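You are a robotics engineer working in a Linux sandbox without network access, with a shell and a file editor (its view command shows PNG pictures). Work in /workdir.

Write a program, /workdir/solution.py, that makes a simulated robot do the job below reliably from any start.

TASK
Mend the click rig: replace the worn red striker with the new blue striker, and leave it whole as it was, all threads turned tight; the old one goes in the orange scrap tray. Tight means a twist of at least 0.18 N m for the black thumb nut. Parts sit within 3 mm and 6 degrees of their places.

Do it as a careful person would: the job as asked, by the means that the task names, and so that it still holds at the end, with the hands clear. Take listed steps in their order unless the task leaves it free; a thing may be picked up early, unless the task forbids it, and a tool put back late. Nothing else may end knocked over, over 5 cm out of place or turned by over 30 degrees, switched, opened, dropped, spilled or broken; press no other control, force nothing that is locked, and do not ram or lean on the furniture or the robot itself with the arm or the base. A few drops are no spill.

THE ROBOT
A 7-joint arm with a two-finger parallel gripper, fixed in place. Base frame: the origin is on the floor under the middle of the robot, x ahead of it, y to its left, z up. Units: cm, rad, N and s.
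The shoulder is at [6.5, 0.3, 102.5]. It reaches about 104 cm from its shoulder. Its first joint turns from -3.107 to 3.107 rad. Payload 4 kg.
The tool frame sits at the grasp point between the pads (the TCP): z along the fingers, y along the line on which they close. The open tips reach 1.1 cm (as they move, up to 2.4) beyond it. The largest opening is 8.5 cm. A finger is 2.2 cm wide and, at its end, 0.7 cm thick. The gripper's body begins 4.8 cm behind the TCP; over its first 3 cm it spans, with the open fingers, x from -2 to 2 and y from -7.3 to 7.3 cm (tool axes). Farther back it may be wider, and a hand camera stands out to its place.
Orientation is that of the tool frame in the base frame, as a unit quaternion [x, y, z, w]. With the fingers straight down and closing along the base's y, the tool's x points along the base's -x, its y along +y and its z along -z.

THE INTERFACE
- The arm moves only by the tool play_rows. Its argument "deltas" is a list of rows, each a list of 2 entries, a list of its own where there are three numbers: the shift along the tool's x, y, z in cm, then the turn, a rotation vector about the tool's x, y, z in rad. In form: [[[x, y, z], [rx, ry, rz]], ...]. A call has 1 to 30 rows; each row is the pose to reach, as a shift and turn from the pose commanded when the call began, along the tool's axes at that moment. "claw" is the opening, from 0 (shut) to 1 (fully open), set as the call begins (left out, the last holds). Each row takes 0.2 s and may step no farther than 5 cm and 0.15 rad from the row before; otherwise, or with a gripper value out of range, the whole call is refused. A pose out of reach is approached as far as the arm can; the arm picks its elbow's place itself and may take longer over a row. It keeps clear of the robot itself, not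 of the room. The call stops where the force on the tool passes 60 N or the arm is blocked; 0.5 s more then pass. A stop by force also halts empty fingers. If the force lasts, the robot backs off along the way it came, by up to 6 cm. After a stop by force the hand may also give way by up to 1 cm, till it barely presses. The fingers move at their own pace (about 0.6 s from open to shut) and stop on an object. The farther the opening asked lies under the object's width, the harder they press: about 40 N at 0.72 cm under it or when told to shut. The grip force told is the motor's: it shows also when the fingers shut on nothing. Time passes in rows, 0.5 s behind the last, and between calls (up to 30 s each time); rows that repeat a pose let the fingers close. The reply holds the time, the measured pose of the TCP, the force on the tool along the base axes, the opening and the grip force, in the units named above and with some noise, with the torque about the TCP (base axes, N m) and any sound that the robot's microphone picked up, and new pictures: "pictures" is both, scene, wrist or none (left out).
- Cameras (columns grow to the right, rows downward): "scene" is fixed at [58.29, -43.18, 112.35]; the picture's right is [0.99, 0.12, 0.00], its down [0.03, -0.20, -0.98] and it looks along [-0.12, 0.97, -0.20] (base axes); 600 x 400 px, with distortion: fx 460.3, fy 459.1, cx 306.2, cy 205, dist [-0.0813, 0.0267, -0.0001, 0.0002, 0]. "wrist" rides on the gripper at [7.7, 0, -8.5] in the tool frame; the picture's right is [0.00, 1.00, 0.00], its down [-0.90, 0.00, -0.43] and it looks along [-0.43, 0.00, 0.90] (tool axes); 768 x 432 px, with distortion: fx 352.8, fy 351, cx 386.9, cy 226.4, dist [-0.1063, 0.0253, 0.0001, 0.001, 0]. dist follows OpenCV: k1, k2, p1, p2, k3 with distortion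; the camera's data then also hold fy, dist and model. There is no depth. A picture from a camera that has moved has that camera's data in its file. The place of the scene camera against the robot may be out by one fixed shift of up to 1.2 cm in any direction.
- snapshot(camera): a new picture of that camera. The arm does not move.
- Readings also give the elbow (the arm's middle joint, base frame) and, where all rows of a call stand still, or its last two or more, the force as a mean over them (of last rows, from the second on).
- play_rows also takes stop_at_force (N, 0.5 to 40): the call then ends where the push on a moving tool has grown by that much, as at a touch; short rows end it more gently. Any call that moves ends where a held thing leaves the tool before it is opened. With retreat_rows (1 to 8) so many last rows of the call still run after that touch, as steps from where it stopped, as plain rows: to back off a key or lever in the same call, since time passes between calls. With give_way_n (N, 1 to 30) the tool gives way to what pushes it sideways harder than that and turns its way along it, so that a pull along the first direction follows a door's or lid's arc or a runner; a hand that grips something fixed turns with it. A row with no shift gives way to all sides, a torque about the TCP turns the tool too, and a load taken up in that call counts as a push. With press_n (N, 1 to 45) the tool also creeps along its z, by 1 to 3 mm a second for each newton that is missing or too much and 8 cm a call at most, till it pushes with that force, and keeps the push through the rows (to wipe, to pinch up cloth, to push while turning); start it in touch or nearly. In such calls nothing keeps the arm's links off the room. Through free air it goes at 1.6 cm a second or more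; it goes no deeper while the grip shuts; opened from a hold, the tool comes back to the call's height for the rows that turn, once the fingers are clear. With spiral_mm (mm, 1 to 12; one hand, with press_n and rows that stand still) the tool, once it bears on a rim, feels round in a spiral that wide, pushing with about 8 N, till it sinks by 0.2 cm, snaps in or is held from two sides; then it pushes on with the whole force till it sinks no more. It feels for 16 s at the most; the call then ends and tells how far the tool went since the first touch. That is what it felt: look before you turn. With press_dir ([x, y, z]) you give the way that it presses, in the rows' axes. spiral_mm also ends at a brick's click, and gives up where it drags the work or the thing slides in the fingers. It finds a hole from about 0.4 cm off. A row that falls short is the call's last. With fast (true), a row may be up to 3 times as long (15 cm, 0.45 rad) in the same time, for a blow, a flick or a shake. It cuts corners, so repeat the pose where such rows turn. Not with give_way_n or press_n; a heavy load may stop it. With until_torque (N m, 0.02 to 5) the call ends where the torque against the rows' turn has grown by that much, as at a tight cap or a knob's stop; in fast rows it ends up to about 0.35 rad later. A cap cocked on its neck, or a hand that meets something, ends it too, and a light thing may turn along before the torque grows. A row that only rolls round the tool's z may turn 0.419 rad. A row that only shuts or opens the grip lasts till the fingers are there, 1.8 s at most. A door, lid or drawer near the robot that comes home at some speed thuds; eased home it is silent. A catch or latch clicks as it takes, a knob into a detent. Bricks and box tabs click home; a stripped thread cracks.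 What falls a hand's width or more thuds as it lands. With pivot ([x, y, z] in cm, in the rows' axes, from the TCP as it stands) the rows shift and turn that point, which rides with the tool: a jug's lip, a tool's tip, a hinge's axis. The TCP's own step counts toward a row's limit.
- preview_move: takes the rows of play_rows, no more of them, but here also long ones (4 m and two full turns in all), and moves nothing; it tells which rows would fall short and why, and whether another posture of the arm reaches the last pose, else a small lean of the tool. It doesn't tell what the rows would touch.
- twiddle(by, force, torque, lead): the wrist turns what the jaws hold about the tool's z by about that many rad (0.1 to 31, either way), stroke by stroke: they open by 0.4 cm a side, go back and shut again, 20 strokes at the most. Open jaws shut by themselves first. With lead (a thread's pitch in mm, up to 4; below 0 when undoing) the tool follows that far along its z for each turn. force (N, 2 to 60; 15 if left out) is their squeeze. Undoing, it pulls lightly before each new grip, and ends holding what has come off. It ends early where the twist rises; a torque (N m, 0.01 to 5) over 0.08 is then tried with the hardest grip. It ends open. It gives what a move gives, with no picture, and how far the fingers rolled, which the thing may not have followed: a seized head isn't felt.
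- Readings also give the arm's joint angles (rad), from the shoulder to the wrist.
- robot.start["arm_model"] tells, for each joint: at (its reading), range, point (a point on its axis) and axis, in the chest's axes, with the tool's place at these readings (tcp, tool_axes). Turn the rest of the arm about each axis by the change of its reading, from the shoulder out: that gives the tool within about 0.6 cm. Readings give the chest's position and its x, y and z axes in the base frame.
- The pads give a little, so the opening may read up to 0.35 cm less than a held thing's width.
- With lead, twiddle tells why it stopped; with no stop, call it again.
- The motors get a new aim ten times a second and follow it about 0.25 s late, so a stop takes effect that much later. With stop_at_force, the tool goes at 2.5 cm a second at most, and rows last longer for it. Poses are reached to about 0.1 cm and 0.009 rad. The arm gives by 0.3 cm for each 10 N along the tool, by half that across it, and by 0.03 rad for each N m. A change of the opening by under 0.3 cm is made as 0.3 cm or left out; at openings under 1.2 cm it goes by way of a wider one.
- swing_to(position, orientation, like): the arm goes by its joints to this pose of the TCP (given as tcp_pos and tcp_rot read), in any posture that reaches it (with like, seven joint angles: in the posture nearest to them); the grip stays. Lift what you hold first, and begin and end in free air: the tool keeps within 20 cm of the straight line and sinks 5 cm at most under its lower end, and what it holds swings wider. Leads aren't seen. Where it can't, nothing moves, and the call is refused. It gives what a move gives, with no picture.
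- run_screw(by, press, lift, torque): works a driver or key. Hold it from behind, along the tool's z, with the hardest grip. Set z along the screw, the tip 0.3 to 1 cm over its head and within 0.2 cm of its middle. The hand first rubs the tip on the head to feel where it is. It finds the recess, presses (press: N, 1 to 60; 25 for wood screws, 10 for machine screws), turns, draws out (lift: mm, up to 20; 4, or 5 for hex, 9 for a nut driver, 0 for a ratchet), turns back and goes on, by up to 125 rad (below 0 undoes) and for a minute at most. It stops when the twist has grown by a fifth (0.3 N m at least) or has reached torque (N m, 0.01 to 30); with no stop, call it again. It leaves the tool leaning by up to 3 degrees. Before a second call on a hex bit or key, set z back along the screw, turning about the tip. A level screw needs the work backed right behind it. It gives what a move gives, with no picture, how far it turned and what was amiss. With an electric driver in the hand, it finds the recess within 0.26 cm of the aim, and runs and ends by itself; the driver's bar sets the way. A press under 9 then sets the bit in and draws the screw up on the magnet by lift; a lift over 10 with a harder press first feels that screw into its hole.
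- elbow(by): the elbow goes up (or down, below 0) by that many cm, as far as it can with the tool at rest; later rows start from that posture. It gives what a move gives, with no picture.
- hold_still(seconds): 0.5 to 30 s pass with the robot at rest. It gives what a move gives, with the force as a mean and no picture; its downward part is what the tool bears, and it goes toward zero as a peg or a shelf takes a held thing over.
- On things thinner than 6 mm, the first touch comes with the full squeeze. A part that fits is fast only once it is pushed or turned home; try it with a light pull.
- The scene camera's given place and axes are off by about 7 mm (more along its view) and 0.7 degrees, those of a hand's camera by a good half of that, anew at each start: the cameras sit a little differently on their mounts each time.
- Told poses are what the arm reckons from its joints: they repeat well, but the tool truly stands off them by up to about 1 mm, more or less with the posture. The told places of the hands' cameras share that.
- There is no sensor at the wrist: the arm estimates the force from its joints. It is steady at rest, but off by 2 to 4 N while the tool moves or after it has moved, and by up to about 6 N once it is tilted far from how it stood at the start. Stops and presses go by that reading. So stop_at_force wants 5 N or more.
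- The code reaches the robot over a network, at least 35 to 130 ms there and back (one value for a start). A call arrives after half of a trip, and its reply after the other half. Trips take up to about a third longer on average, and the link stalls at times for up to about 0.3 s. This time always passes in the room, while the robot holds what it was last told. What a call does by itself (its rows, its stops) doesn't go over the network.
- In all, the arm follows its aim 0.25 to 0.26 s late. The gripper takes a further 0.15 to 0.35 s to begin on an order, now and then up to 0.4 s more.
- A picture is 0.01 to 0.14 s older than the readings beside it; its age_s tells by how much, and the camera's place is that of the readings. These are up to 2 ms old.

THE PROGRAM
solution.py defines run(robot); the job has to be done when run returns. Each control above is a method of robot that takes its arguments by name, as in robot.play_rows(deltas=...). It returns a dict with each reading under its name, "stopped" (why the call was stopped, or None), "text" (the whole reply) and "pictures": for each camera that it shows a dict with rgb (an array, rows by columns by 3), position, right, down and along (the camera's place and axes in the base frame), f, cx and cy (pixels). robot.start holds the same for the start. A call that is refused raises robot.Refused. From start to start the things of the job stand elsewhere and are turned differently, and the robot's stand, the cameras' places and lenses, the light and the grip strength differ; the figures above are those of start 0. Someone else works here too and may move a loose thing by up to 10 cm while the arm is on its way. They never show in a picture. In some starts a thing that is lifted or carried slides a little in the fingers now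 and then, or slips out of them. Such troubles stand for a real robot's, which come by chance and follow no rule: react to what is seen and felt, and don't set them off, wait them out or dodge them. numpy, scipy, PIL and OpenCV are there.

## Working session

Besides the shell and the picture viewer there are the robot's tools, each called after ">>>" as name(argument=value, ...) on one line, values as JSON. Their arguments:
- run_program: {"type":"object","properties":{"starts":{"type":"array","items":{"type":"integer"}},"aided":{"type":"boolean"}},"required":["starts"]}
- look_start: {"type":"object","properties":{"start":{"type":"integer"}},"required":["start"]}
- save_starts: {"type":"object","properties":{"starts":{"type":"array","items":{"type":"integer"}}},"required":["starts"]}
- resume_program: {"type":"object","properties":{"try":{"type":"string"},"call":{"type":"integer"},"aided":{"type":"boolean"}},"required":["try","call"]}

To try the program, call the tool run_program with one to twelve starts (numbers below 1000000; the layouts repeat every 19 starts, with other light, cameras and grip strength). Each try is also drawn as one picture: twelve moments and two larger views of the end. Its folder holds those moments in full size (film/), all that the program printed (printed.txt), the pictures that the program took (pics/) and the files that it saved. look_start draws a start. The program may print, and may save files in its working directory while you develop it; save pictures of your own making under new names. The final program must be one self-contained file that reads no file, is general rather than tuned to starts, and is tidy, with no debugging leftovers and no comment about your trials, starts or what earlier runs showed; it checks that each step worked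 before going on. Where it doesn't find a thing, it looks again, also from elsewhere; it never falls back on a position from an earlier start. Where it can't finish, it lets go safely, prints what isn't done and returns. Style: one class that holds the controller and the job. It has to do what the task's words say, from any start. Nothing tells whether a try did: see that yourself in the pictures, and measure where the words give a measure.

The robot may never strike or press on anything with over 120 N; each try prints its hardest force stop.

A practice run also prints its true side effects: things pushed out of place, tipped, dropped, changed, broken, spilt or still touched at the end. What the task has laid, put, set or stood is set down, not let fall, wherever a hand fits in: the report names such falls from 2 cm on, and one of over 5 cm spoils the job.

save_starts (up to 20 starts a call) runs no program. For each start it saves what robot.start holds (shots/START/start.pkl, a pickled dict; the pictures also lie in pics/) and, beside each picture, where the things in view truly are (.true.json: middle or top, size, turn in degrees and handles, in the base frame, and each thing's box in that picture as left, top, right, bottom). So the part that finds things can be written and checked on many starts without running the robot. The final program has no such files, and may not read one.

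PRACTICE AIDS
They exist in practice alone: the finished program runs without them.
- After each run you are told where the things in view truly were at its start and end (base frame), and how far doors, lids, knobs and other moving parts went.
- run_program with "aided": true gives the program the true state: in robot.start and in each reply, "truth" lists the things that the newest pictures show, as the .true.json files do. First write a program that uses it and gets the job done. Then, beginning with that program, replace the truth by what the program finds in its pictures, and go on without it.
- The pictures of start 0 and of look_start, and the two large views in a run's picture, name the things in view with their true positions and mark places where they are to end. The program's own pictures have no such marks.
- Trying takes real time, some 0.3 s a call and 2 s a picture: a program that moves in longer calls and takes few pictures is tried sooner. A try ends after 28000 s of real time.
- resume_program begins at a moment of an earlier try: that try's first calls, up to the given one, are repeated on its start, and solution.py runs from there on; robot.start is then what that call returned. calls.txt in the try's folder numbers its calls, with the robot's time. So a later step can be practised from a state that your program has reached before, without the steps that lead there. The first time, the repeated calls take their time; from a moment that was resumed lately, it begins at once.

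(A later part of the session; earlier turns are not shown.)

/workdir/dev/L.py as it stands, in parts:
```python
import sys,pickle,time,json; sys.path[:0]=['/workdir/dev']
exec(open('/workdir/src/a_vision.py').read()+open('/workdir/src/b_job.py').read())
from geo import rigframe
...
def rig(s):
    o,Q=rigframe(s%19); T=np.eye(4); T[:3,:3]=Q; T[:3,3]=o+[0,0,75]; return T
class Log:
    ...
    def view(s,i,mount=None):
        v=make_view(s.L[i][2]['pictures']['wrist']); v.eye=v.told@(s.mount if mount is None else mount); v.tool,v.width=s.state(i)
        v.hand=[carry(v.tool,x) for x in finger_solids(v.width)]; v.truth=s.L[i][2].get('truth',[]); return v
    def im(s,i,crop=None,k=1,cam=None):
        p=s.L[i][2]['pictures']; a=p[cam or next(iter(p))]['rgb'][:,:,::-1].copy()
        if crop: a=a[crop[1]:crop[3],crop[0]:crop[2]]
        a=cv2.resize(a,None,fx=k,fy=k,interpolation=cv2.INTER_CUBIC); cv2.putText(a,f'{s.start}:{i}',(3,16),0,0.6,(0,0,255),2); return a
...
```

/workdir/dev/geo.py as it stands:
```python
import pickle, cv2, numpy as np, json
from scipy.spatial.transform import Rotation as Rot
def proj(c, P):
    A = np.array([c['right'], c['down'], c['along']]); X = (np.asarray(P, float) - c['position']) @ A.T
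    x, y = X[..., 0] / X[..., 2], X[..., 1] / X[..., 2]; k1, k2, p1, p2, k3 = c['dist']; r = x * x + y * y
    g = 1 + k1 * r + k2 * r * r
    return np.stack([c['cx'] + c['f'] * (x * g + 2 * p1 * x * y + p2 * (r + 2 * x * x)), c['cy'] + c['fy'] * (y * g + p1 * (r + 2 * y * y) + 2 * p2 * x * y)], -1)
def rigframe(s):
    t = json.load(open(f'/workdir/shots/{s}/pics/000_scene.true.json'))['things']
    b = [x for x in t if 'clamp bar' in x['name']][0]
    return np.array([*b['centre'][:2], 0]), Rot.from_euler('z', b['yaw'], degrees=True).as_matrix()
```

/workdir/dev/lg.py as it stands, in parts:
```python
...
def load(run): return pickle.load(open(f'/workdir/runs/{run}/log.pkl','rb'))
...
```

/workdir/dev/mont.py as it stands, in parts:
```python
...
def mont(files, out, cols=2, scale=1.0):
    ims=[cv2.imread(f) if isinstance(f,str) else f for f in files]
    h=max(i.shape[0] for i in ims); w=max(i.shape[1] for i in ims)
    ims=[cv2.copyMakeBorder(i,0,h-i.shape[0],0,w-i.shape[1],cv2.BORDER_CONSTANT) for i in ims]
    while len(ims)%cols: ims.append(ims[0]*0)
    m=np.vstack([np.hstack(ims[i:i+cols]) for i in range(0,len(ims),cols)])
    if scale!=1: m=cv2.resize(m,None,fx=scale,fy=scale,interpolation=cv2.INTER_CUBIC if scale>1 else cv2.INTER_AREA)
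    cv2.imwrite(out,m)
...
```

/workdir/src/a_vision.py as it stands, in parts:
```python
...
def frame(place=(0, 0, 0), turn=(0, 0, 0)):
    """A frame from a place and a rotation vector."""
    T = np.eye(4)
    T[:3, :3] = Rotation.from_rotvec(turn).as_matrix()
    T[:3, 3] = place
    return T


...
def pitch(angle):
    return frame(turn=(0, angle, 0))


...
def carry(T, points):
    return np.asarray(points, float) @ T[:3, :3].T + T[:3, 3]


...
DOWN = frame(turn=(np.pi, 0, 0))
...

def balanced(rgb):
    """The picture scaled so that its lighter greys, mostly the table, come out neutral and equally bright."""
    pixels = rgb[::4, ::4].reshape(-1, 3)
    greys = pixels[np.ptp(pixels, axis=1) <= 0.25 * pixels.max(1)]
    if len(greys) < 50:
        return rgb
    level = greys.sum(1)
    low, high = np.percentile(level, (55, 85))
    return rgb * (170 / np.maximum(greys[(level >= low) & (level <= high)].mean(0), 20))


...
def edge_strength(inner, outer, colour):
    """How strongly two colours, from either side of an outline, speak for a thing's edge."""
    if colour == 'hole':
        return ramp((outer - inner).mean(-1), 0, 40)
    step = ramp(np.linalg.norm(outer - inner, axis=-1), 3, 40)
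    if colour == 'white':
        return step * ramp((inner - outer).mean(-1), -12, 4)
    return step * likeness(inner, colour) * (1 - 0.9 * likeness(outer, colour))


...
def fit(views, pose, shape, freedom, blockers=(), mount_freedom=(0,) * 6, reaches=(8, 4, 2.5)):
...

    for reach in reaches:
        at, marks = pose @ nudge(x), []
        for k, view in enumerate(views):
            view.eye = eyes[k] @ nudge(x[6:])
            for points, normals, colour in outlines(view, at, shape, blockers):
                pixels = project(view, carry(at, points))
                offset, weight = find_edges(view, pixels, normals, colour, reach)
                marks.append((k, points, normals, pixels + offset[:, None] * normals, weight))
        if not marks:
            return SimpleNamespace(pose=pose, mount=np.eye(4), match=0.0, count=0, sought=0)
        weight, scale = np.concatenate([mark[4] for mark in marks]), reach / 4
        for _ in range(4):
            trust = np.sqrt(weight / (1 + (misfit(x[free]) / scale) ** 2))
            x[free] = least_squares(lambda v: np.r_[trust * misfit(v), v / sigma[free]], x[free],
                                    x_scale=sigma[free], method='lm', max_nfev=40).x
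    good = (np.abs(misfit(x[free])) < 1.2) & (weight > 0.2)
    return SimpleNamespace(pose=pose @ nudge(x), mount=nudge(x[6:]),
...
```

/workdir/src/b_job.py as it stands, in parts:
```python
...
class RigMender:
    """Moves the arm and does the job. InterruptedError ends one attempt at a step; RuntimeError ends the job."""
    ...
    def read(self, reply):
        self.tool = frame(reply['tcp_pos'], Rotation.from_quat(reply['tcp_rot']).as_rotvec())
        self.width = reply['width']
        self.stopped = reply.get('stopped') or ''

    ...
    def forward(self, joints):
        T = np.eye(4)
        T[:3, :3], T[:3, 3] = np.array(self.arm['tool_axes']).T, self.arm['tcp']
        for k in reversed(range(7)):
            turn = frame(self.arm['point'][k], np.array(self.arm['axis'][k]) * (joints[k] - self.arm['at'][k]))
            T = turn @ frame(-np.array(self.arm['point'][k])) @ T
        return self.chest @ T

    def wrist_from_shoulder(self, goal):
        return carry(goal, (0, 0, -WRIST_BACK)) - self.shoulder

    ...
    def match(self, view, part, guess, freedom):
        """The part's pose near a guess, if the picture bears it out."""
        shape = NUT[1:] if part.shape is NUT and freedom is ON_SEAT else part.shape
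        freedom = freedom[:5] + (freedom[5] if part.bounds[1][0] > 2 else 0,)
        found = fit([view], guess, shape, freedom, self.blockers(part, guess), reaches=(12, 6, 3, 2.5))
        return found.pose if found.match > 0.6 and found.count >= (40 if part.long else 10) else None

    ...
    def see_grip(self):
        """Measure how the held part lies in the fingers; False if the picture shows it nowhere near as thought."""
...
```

View /workdir/v/a.png

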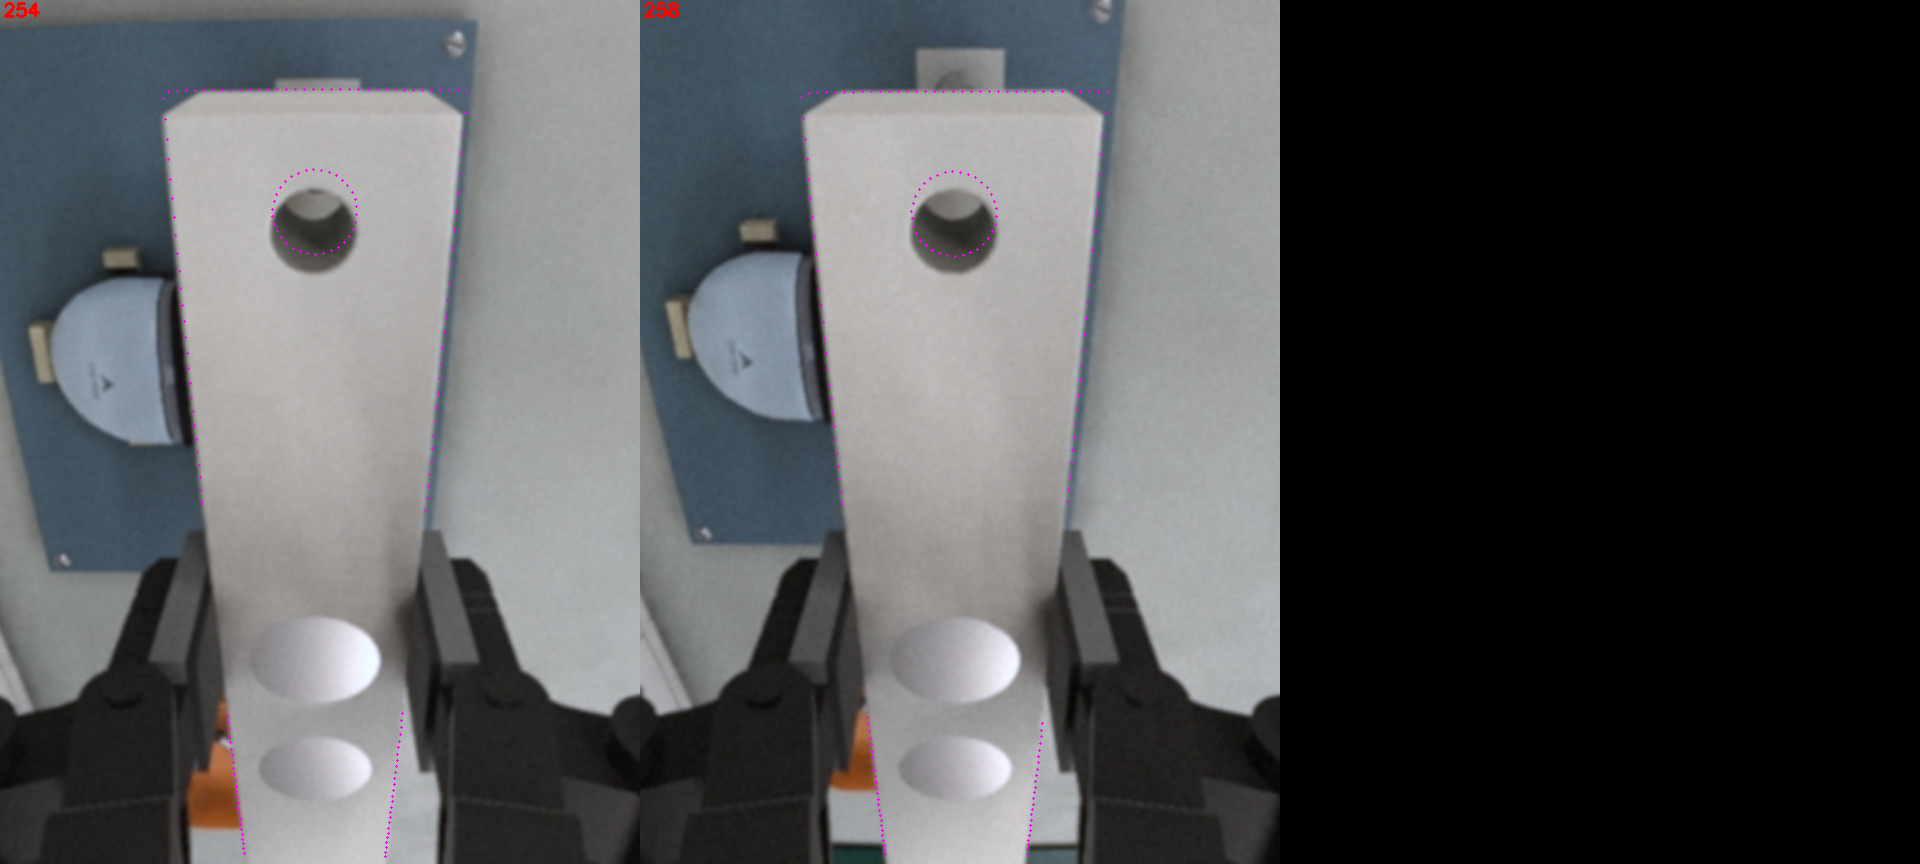

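```bash
cd /workdir && cp -r src dev/src_013 && python3 - <<'EOF'
p='/workdir/src/a_vision.py'; s=open(p).read()
s=s.replace("""                marks.append((k, points, normals, pixels + offset[:, None] * normals, weight))
""","""                weight = np.where(weight > 0.2, weight * (HOLE_WEIGHT if colour == 'hole' else 1), weight)
                marks.append((k, points, normals, pixels + offset[:, None] * normals, weight))
""")
s=s.replace("def balanced(rgb):","HOLE_WEIGHT = 1\n\n\ndef balanced(rgb):")
open(p,'w').write(s)
EOF
cat > dev/t2.py <<'EOF'
exec(open('/workdir/dev/L.py').read())
import re
from multiprocessing import Pool
def job(s):
    global HOLE_WEIGHT
    lg=Log(f'013_start{s}'); st=pickle.load(open(f'/workdir/runs/013_start{s}/states.pkl','rb'))
    calls=[c for c,_ in st]+[10**9]; out=[]
    lines=open(f'/workdir/runs/013_start{s}/trace.txt').read().split('\n')
    last=None; snap=None; seen=0
    for l in lines:
        if l.startswith('=== step'): name=l.split(' call')[0].split(' ',4)[-1]; k=int(l.split()[2]); seen=0
        m_=re.match(r'\[(\d+)\] snap',l)
        if m_: snap=int(m_[1])
        g=re.match(r'\s+grip True \[(.*?)\] p(\S+)',l)
        if g:
            seen+=1
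            if seen>8: continue
            xyz=np.array(g[1].split(),float); p=np.radians(float(g[2]))
            m=RigMender.__new__(RigMender); vars(m).update(pickle.loads(st[k][1]))
            part=[q for q in m.parts if q.name==name][0]; v=lg.view(snap)
            if not v.truth: continue
            m.tool,m.width,m.held=v.tool,v.width,part; m.look=lambda: v
            res=[]
            for HOLE_WEIGHT in (1,3,6):
                m.grip=frame(xyz+(0.1,0,0))@pitch(p)@DOWN; part.pose=m.tool@m.grip
                ok=m.see_grip()
                mid=carry(part.pose,(0,0,{'black':0.78}.get(part.colour,part.bounds[1][2]/2)))
                c=[np.array(t['centre']) for t in v.truth if 'centre' in t and name.split()[-1] in t['name']]
                if not c: break
                c=min(c,key=lambda c:np.linalg.norm(c-mid))
                res.append(((mid-c)@v.tool[:3,:3])[0] if ok else 9)
            if len(res)==3: out.append((name.split()[-1],s,snap,np.degrees(p),res))
    return out
R=sum(Pool(9).map(job,(190,192,193,194,195,196,202,208,201)),[])
for n in ('nut','bar','block','buffer'):
    r=[x for x in R if x[0]==n]; e=np.array([x[4] for x in r]); ss=np.array([x[1] for x in r])
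    d=e.copy()
    for s in set(ss): d[ss==s]-=np.median(np.array([x[4] for x in R if x[1]==s])[:,0])
    print(n,len(r),'mean',d.mean(0).round(3).tolist(),'sd',d.std(0).round(3).tolist())
    for x,dd in zip(r,d):
        if abs(dd).max()>0.15: print('   ',x[1:3],round(x[3],1),dd)
EOF
time python3 dev/t2.py; nproc
```

```text
nut 56 mean [0.017, 0.02, 0.021] sd [0.043, 0.044, 0.045]
bar 35 mean [-0.017, -0.018, -0.019] sd [0.035, 0.035, 0.036]
block 48 mean [-0.005, -0.03, -0.029] sd [0.065, 0.03, 0.03]
    (192, 258) 7.1 [ 0.16 -0.04 -0.04]
    (192, 262) 7.1 [ 0.16 -0.05 -0.05]
    (192, 266) 7.1 [ 0.18 -0.02 -0.02]
buffer 24 mean [-0.019, -0.02, -0.006] sd [0.052, 0.053, 0.061]
    (202, 224) 0.0 [0.   0.   0.19]
2
real	0m36.457s
user	1m7.968s
sys	0m1.958s
```

```bash
cd /workdir && python3 - <<'EOF'
p='/workdir/src/a_vision.py'; s=open(p).read()
s=s.replace("""                weight = np.where(weight > 0.2, weight * (HOLE_WEIGHT if colour == 'hole' else 1), weight)
""","""                if colour == 'hole':
                    weight[weight > 0.2] *= 3
""").replace("HOLE_WEIGHT = 1\n\n\n","")
open(p,'w').write(s)
EOF
ls shots | tr '\n' ' '; cat dev/geo.py | head -40; cat > dev/t3.py <<'EOF'
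exec(open('/workdir/dev/L.py').read())
import glob,collections
class R: pass
D=collections.defaultdict(list); SH=[]
st=[(int(p.split('/')[-2]),pickle.load(open(p,'rb'))) for p in glob.glob('/workdir/shots/*/start.pkl')]
st+=[(int(p.split('start')[1].split('/')[0]),pickle.load(open(p,'rb'))[0][0][2]) for p in glob.glob('/workdir/runs/013*/log.pkl')]
for s,x in st:
    r=R(); r.start=x; m=RigMender(r); m.rig=rig(s); SH.append(m.shoulder)
    d=[np.linalg.norm(m.wrist_from_shoulder(m.rig@frame((xx,0,17.33))@DOWN)) for xx in (-8.8,8.8)]
    D[s%19].append(max(d))
for k in sorted(D): print(k,np.round(sorted(D[k]),1))
SH=np.array(SH); print(SH.min(0),SH.max(0),SH.std(0))
a=st[0][1]['arm_model']; P=np.array(a['point']); print(P, np.linalg.norm(np.diff(P,axis=0),axis=1), a['range'])
m.rig=rig(17)
q=np.array([0,0.9,0,0,0,1.2,0.]); 
for e in (0,0.1,0.2,0.3,0.4,0.5):
    q[3]=e; print(e,np.linalg.norm(m.wrist_from_shoulder(m.forward(q))))
EOF
python3 dev/t3.py
```

```text
0 1 10 100 101 102 103 104 105 106 107 108 109 11 110 111 112 113 114 115 116 117 118 119 12 120 121 122 123 124 125 126 127 128 129 13 130 131 132 133 134 135 136 137 138 139 14 15 16 17 18 2 3 4 5 6 7 8 9 import pickle, cv2, numpy as np, json
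from scipy.spatial.transform import Rotation as Rot
def proj(c, P):
    A = np.array([c['right'], c['down'], c['along']]); X = (np.asarray(P, float) - c['position']) @ A.T
    x, y = X[..., 0] / X[..., 2], X[..., 1] / X[..., 2]; k1, k2, p1, p2, k3 = c['dist']; r = x * x + y * y
    g = 1 + k1 * r + k2 * r * r
    return np.stack([c['cx'] + c['f'] * (x * g + 2 * p1 * x * y + p2 * (r + 2 * x * x)), c['cy'] + c['fy'] * (y * g + p1 * (r + 2 * y * y) + 2 * p2 * x * y)], -1)
def rigframe(s):
    t = json.load(open(f'/workdir/shots/{s}/pics/000_scene.true.json'))['things']
    b = [x for x in t if 'clamp bar' in x['name']][0]
    return np.array([*b['centre'][:2], 0]), Rot.from_euler('z', b['yaw'], degrees=True).as_matrix()
0 [61.8 61.8 61.8 62.2]
1 [60.  60.2 60.7]
2 [61.9 62.1 62.3 62.4]
3 [68.3 68.3 68.7 68.7]
4 [68.9 69.  69.2 69.4]
5 [68.9 68.9 68.9 69.  69. ]
6 [61.8 61.9 62.  62.  62.2]
7 [62.  62.  62.2 62.3]
8 [61.8 61.9 62.5]
9 [62.  62.3 62.5]
10 [64.  64.6 64.6]
11 [61.8 61.8 61.9 62.4]
12 [60.4 60.6 60.7 60.8]
13 [62.  62.3 62.8]
14 [55.8 55.9 56.1]
15 [61.8 61.9 61.9]
16 [69.3 69.3 69.7 69.8]
17 [70.  70.5 70.6 70.9]
18 [68.8 68.9 68.9 69.1]
[  5.5   -0.55 102.46] [  6.55   0.33 102.51] [0.29 0.26 0.01]
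[[  6.     0.   -12.84]
 [  6.51   0.16   0.  ]
 [  9.9   -8.63  18.82]
 [ 12.3  -17.15  37.92]
 [ 28.97  -6.6   44.68]
 [ 37.61  -1.45  47.98]
 [ 37.62  -1.43  31.24]] [12.85 21.05 21.05 20.85 10.59 16.74] [[-3.05433, 3.05433], [-2.19911, 2.19911], [-3.05433, 3.05433], [0.03491, 2.53073], [-3.05433, 3.05433], [-2.04204, 2.04204], [-3.05433, 3.05433]]
0 73.09646149193694
0.1 72.9958787389431
0.2 72.716463821165
0.3 72.25895710966164
0.4 71.62457228326545
0.5 70.81499524174541
```

```bash
cd /workdir && python3 - <<'EOF'
import pickle,glob,collections,re
C=collections.Counter()
for p in glob.glob('runs/01[13]*/log.pkl'):
    L=pickle.load(open(p,'rb'))[0]
    for n,kw,r in L:
        if n=='twiddle': C[(kw['by']>0, re.sub(r'-?\d+\.?\d*','#',str(r.get('stopped'))), round(r['width']))]+=1
for k,v in C.most_common(): print(v,k)
EOF
grep -E "twidd|!!!" runs/013_start207/trace.txt | head -8 | cut -c1-300; cat runs/013_start207/printed.txt | head; grep -h '!!!' runs/013_*/trace.txt | sort | uniq -c
```

```text
74 (False, 'None', 4)
59 (True, 'the twist at the wrist rose to the torque asked for', 4)
48 (True, 'None', 4)
37 (False, 'it has come off its thread and is still held', 3)
35 (False, 'the jaws are shut, and hold nothing', 0)
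6 (False, 'the grip shut on nothing', 0)
5 (True, 'the jaws are shut, and hold nothing', 0)
1 (False, 'it turns too hard, or the strokes slip, at about # N m', 4)
1 (True, 'the grip shut on nothing', 0)
[44] twidd t=139.2 [-8.89  0.01 17.46] y-100.0 w=4.16 Fz=1.2 by=-31.00 lead=-1.25 force=30.00 fingers rolled: -13.963
[45] twidd t=209.5 [-8.86 -0.01 17.69] y-99.7 w=4.16 Fz=1.8 by=-31.00 lead=-1.25 force=30.00 fingers rolled: -12.566
[46] twidd t=279.2 [-8.8  -0.07 18.47] y-100.0 w=2.79 Fz=1.4 by=-31.00 lead=-1.25 force=30.00 fingers rolled: -12.566 | stopped: it has come off its thread and is still held
[69] twidd t=352.1 [ 7.91 -0.   18.7 ] y81.1 w=0.0 Fz=1.6 by=-31.00 lead=-1.25 force=30.00 fingers rolled: -4.416 | stopped: the grip shut on nothing
[70] twidd t=354.1 [ 7.93 -0.01 18.7 ] y81.1 w=0.0 Fz=0.9 by=-31.00 lead=-1.25 force=30.00 torque=1.00 fingers rolled: 0.0 | stopped: the jaws are shut, and hold nothing
[71] twidd t=356.1 [ 7.92 -0.   18.7 ] y81.2 w=0.0 Fz=0.9 by=-31.00 lead=-1.25 force=30.00 torque=1.00 fingers rolled: 0.0 | stopped: the jaws are shut, and hold nothing
[72] twidd t=358.2 [ 7.92 -0.   18.7 ] y81.2 w=0.0 Fz=0.9 by=-31.00 lead=-1.25 force=30.00 torque=1.00 fingers rolled: 0.0 | stopped: the jaws are shut, and hold nothing
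[73] twidd t=360.2 [ 7.92 -0.   18.7 ] y81.2 w=0.0 Fz=0.7 by=-31.00 lead=-1.25 force=30.00 torque=1.00 fingers rolled: 0.0 | stopped: the jaws are shut, and hold nothing
trying again: the fingers missed the right thumb nut
trying again: the fingers missed the right thumb nut
trying again: the fingers missed the right thumb nut
trying again: the fingers missed the right thumb nut
trying again: the fingers missed the right thumb nut
trying again: the fingers missed the right thumb nut
stopped: the same step went wrong again and again. Not done: take off the right thumb nut; take off the clamp bar; take off the coil block; tell the worn striker from the good one; take off the buffer; lay the worn striker in the tray; put on the new striker; put on the buffer; put on the coil block; put on the clamp bar; tighten the left thumb nut; tighten the right thumb nut
      1 !!! confirm: the clamp bar does not sit right
      1 !!! park: the clamp bar slipped out of the fingers
      1 !!! pick: the clamp bar slipped out of the fingers
      6 !!! pick: the fingers missed the right thumb nut
      9 !!! refused swing_to: it found no way there; nothing moved
      1 !!! seat: the clamp bar slipped out of the fingers
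      1 !!! seat: the coil block slipped out of the fingers
      3 !!! seat: the coil block would not go on its seat
```

```bash
cd /workdir && python3 - <<'EOF'
import pickle,glob,collections,re
for p in sorted(glob.glob('runs/01[13]*/log.pkl')):
    L=pickle.load(open(p,'rb'))[0]
    for i,(n,kw,r) in enumerate(L):
        if n=='twiddle' and r.get('stopped') and ((kw['by']>0 and 'nothing' in r['stopped']) or 'too hard' in r['stopped']): print(p,i,kw,r['stopped'],r['fingers rolled'])
EOF
grep -l "refused swing" runs/013_*/trace.txt; grep -h -B6 -A3 "refused swing" runs/013_start193/trace.txt | cut -c1-140 | head -40; grep -B12 -A22 "does not sit right" runs/013_start197/trace.txt | cut -c1-150
```

```text
runs/011_start122/log.pkl 390 {'by': 31, 'lead': np.float64(1.25), 'force': 30, 'torque': 0.4} the grip shut on nothing 1.745
runs/011_start122/log.pkl 391 {'by': 31, 'lead': np.float64(1.25), 'force': 30, 'torque': 0.4} the jaws are shut, and hold nothing 0.0
runs/011_start122/log.pkl 392 {'by': 31, 'lead': np.float64(1.25), 'force': 30, 'torque': 0.4} the jaws are shut, and hold nothing 0.0
runs/011_start122/log.pkl 393 {'by': 31, 'lead': np.float64(1.25), 'force': 30, 'torque': 0.4} the jaws are shut, and hold nothing 0.0
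runs/011_start122/log.pkl 394 {'by': 31, 'lead': np.float64(1.25), 'force': 30, 'torque': 0.4} the jaws are shut, and hold nothing 0.0
runs/011_start122/log.pkl 395 {'by': 31, 'lead': np.float64(1.25), 'force': 30, 'torque': 0.4} the jaws are shut, and hold nothing 0.0
runs/013_start207/log.pkl 164 {'by': -31, 'lead': np.float64(-1.25), 'force': 30} it turns too hard, or the strokes slip, at about 0.62 N m -4.416
runs/013_start194/trace.txt
runs/013_start195/trace.txt
runs/013_start208/trace.txt
[336] play_ t=912.4 [ 2.01  0.02 20.82] y-0.1 w=4.0 Fz=-2.3  
--- confirm clamp bar
[337] snap wrist
      fit m0.97 n220
    match clamp bar [-0.03  0.07 14.32] y-0.0 err [-0.01  0.06  0.01] tilt 178
--- find clamp bar
[338] play_ t=913.2 [ 2.    0.01 22.75] y-0.1 w=4.0 Fz=-1.0  
[339] swing t=914.1 [ 1.99  0.1  23.93] y-0.1 w=4.0 Fz=-1.9  
[340] hold_ t=915.1 [ 1.95  0.1  23.98] y-0.1 w=4.0 Fz=-1.7 seconds=0.50 
[341] snap wrist
      fit m0.97 n192
    match clamp bar [-0.01  0.07 14.36] y-0.0 err [0.01 0.06 0.05] tilt 178
!!! confirm: the clamp bar does not sit right
--- regroup 
[342] play_ t=916.0 [ 1.95  0.1  23.98] y-0.1 w=4.0 Fz=-1.7 claw=0.47 
[343] play_ t=917.6 [ 1.95  0.12 25.96] y-0.1 w=4.0 Fz=-1.5 stop_at_force=20.00 
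--- find clamp bar
[344] swing t=918.5 [ 1.93  0.07 23.98] y-0.1 w=4.0 Fz=1.0  
[345] hold_ t=919.5 [ 1.93  0.08 24.02] y-0.1 w=4.0 Fz=1.0 seconds=0.50 
[346] snap wrist
      fit m0.97 n194
    match clamp bar [-0.01  0.08 14.37] y-0.0 err [0.01 0.07 0.06] tilt 178
--- pick clamp bar
[347] play_ t=920.4 [ 1.93  0.08 24.01] y-0.1 w=4.0 Fz=1.0 claw=0.47 
[348] swing t=921.3 [ 1.93  0.14 22.69] y-0.1 w=4.0 Fz=1.8  
[349] play_ t=922.3 [ 1.99  0.1  21.43] y-0.1 w=4.0 Fz=2.4  
[350] snap wrist
      fit m0.97 n215
    match clamp bar [-0.02  0.08 14.31] y-0.0 err [0.   0.07 0.01] tilt 178
[351] play_ t=923.6 [ 1.95  0.12 20.56] y-0.1 w=4.0 Fz=2.0  
[352] play_ t=926.5 [ 1.94  0.14 16.82] y-0.1 w=4.0 Fz=1.4 stop_at_force=10.00 
[353] play_ t=927.7 [ 1.97  0.07 16.84] y-0.1 w=2.41 Fz=1.8 claw=0.00 
[354] play_ t=930.4 [ 1.93  0.09 20.  ] y-0.1 w=2.41 Fz=-2.3 stop_at_force=20.00 
--- seat clamp bar
[355] play_ t=931.2 [ 1.93  0.08 22.66] y-0.1 w=2.41 Fz=-1.4  
```

```bash
cd /workdir && for s in 192 196 197; do echo "#### $s"; grep -B7 -A1 "slipped out" runs/013_start$s/trace.txt | grep -v "fit m" | cut -c1-200;  grep -A14 "slipped out" runs/013_start$s/trace.txt | grep "match" | cut -c1-150; done; cat > dev/t1.py <<'EOF'
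exec(open('/workdir/dev/L.py').read())
lg=Log('013_start197')
mont([lg.im(i,k=1) for i in (91,350,130,313 if 313 in lg.snaps else 312)],'/workdir/v/a.png',2)
EOF
python3 dev/t1.py
```

```text
#### 192
[374] snap wrist
    grip True [-2.08  0.    2.58] p0.0 err [0.04 0.02 0.01] tilt 0
[375] play_ t=992.6 [  2.06 -18.43   3.56] y-0.1 w=2.4 Fz=-0.1 stop_at_force=20.00 
--- seat clamp bar
[376] play_ t=993.8 [  2.06 -18.46  11.1 ] y-0.1 w=0.0 Fz=-1.2  stopped in row 3: the held thing left the tool; the commanded pose is now the measured one
!!! seat: the clamp bar slipped out of the fingers
--- regroup 
    match clamp bar [  0.26 -18.16   0.  ] y4.2 err [0.06 0.06 0.01] tilt 0
#### 196
[95] snap wrist
    match clamp bar [-0.02 -0.01 13.98] y-0.0 err [ 0.06 -0.01 -0.03] tilt 0
[96] play_ t=566.4 [ 1.99  0.   20.24] y0.1 w=3.96 Fz=0.6  
[97] play_ t=569.4 [ 1.96  0.02 16.53] y0.1 w=3.96 Fz=1.5 stop_at_force=10.00 
[98] play_ t=570.6 [ 1.96  0.02 16.54] y0.1 w=2.39 Fz=1.7 claw=0.00 
[99] play_ t=573.2 [ 1.98 -0.02 19.7 ] y0.1 w=0.0 Fz=-0.3 stop_at_force=20.00 stopped in row 11: the held thing left the tool; the commanded pose is now the measured one
!!! pick: the clamp bar slipped out of the fingers
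--- regroup 
    match clamp bar [ 0.06 -0.04 14.02] y-0.0 err [0.07 0.03 0.01] tilt 0
#### 197
[92] play_ t=561.2 [ 2.04 -0.01 20.22] y0.1 w=4.0 Fz=1.3  
[93] play_ t=564.2 [ 2.03 -0.   16.5 ] y0.1 w=4.0 Fz=1.7 stop_at_force=10.00 
[94] play_ t=565.4 [ 2.03 -0.   16.51] y0.1 w=2.41 Fz=1.9 claw=0.00 
[95] play_ t=568.1 [ 2.   -0.07 19.77] y0.1 w=2.41 Fz=-1.8 stop_at_force=20.00 
--- park clamp bar
[96] play_ t=568.9 [ 2.02 -0.05 22.71] y0.1 w=2.41 Fz=-0.2  
[97] swing t=570.4 [ 2.48 -6.25 23.09] y-0.0 w=0.0 Fz=0.9  heard: thud | stopped: the held thing left the tool; the commanded pose is now the measured one
!!! park: the clamp bar slipped out of the fingers
--- regroup 
--
    grip True [-2.02  0.    3.06] p0.1 
[283] play_ t=832.5 [-22.02 -11.28   4.02] y-0.1 w=3.18 Fz=-2.7 stop_at_force=20.00 
--- seat coil block
[284] play_ t=834.5 [-22.03 -11.36  22.89] y-0.1 w=3.18 Fz=-4.1  
[285] swing t=836.1 [-8.98 -3.09 23.27] y-0.6 w=0.0 Fz=0.8  stopped: the held thing left the tool; the commanded pose is now the measured one
!!! seat: the coil block slipped out of the fingers
--- regroup 
    match clamp bar None
    match clamp bar [-0.03 -8.7   0.  ] y10.0 err [ 0.07 -0.01 -0.  ] tilt 180
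    match coil block None
    match coil block [ -8.87 -12.88   0.  ] y-0.5 Traceback (most recent call last):
  File "/workdir/dev/t1.py", line 3, in <module>
    mont([lg.im(i,k=1) for i in (91,350,130,313 if 313 in lg.snaps else 312)],'/workdir/v/a.png',2)
          ~~~~~^^^^^^^
  File "<string>", line 19, in im
StopIteration
```

View /workdir/v/a.png

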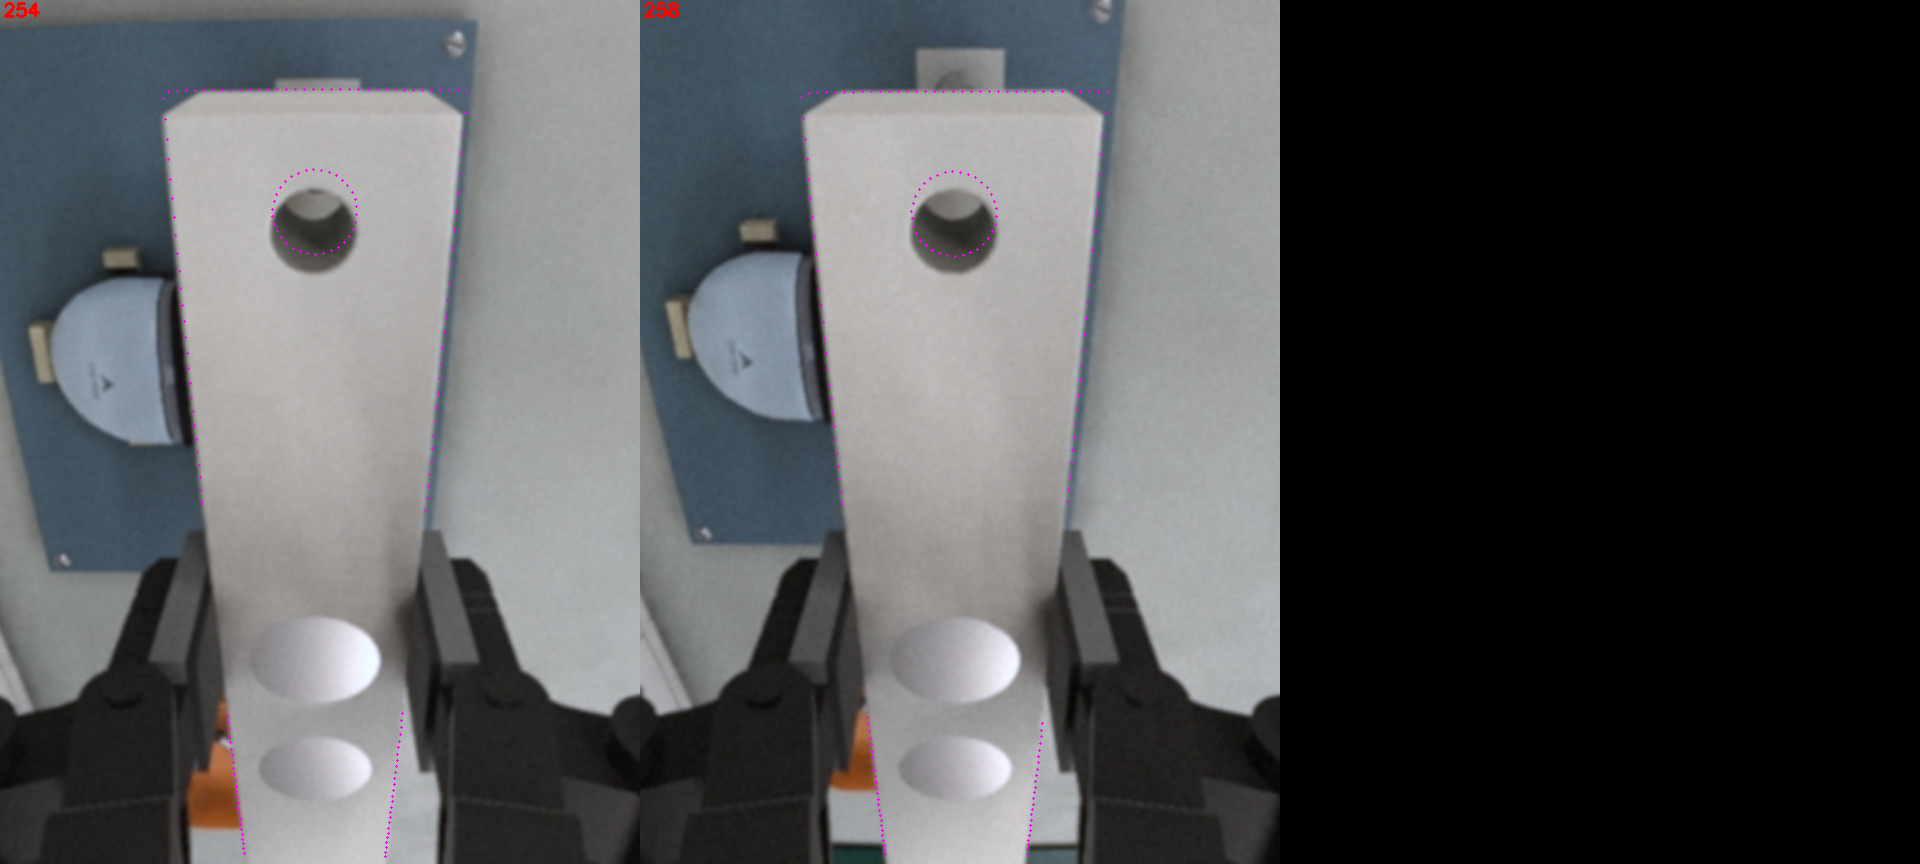

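```bash
cd /workdir && cat > dev/t1.py <<'EOF'
exec(open('/workdir/dev/L.py').read())
lg=Log('013_start197')
near=lambda n:min(lg.snaps,key=lambda i:abs(i-n))
mont([lg.im(near(i),k=1) for i in (91,350,130,297)],'/workdir/v/a.png',2)
EOF
python3 dev/t1.py; grep -A45 "coil block slipped out" runs/013_start197/trace.txt | cut -c1-130 | head -50
```

```text
!!! seat: the coil block slipped out of the fingers
--- regroup 
[286] play_ t=837.5 [-9.91 -3.14 23.31] y0.2 w=3.4 Fz=-0.9 claw=0.40 
[287] play_ t=839.3 [-9.86 -3.1  25.33] y0.2 w=3.4 Fz=-3.9 stop_at_force=20.00 
--- find coil block
[288] swing t=840.2 [-8.98 -3.11 23.93] y0.2 w=3.4 Fz=0.7  
[289] hold_ t=841.2 [-8.98 -3.08 23.98] y0.2 w=3.4 Fz=0.7 seconds=0.50 
[290] snap wrist
      fit m0.16 n26
    match coil block None
      fit m1.00 n170
    match coil block [ -8.87 -12.88   0.  ] y-0.5 
--- pick coil block
[291] play_ t=842.7 [-8.98 -3.08 23.97] y0.2 w=5.0 Fz=0.5 claw=0.59 
[292] swing t=844.5 [ -6.88 -12.82  22.74] y-0.4 w=5.0 Fz=0.3  
[293] play_ t=846.9 [ -6.87 -12.89   7.48] y-0.4 w=5.0 Fz=3.0  
[294] snap wrist
      fit m0.99 n273
    match coil block [ -8.87 -12.92   0.  ] y-0.4 
[295] play_ t=848.2 [ -6.91 -12.86   6.7 ] y-0.4 w=5.0 Fz=2.7  
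[296] play_ t=851.2 [ -6.88 -12.89   3.02] y-0.4 w=5.0 Fz=1.8 stop_at_force=10.00 
[297] play_ t=853.0 [ -6.89 -12.9    3.03] y-0.4 w=3.18 Fz=1.9 claw=0.00 
[298] snap wrist
      fit m1.00 n154
      fit m1.00 n153
    grip True [-2.03  0.    3.03] p0.2 
[299] play_ t=854.6 [ -6.87 -12.89   4.04] y-0.4 w=3.18 Fz=-4.5 stop_at_force=20.00 
--- seat coil block
[300] play_ t=856.6 [ -6.89 -12.91  22.82] y-0.3 w=3.18 Fz=-3.6  
[301] swing t=858.7 [ 2.12  0.05 22.78] y-0.4 w=3.18 Fz=-2.5  
[302] play_ t=859.7 [ 2.05  0.02 21.66] y-0.0 w=3.18 Fz=-2.3  
[303] snap wrist
      fit m0.91 n140
      fit m0.92 n140
    grip True [-2.01  0.    3.03] p0.2 
[304] play_ t=861.8 [ 1.99  0.04 19.82] y-0.0 w=3.18 Fz=-1.2 stop_at_force=10.00 
[305] play_ t=865.5 [ 1.98  0.07 17.53] y-0.0 w=3.18 Fz=-3.3 stop_at_force=6.00 stopped in row 15 TOUCH
[306] play_ t=867.5 [ 1.99  0.11 17.17] y-0.0 w=3.18 Fz=-2.5 stop_at_force=12.00 stopped in row 7 TOUCH
[307] play_ t=870.1 [ 2.01  0.   20.45] y-0.0 w=3.18 Fz=-5.6  
[308] snap wrist
      fit m0.44 n68
      fit m0.88 n140
    grip True [-1.95  0.    3.15] p3.5 
[309] play_ t=871.6 [ 2.18  0.03 19.79] y-0.0 w=3.18 Fz=-3.5 stop_at_force=10.00 
[310] play_ t=878.1 [ 2.12  0.03 14.43] y-0.0 w=3.18 Fz=-0.5 stop_at_force=6.00 stopped in row 30 TOUCH
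[311] snap wrist
```

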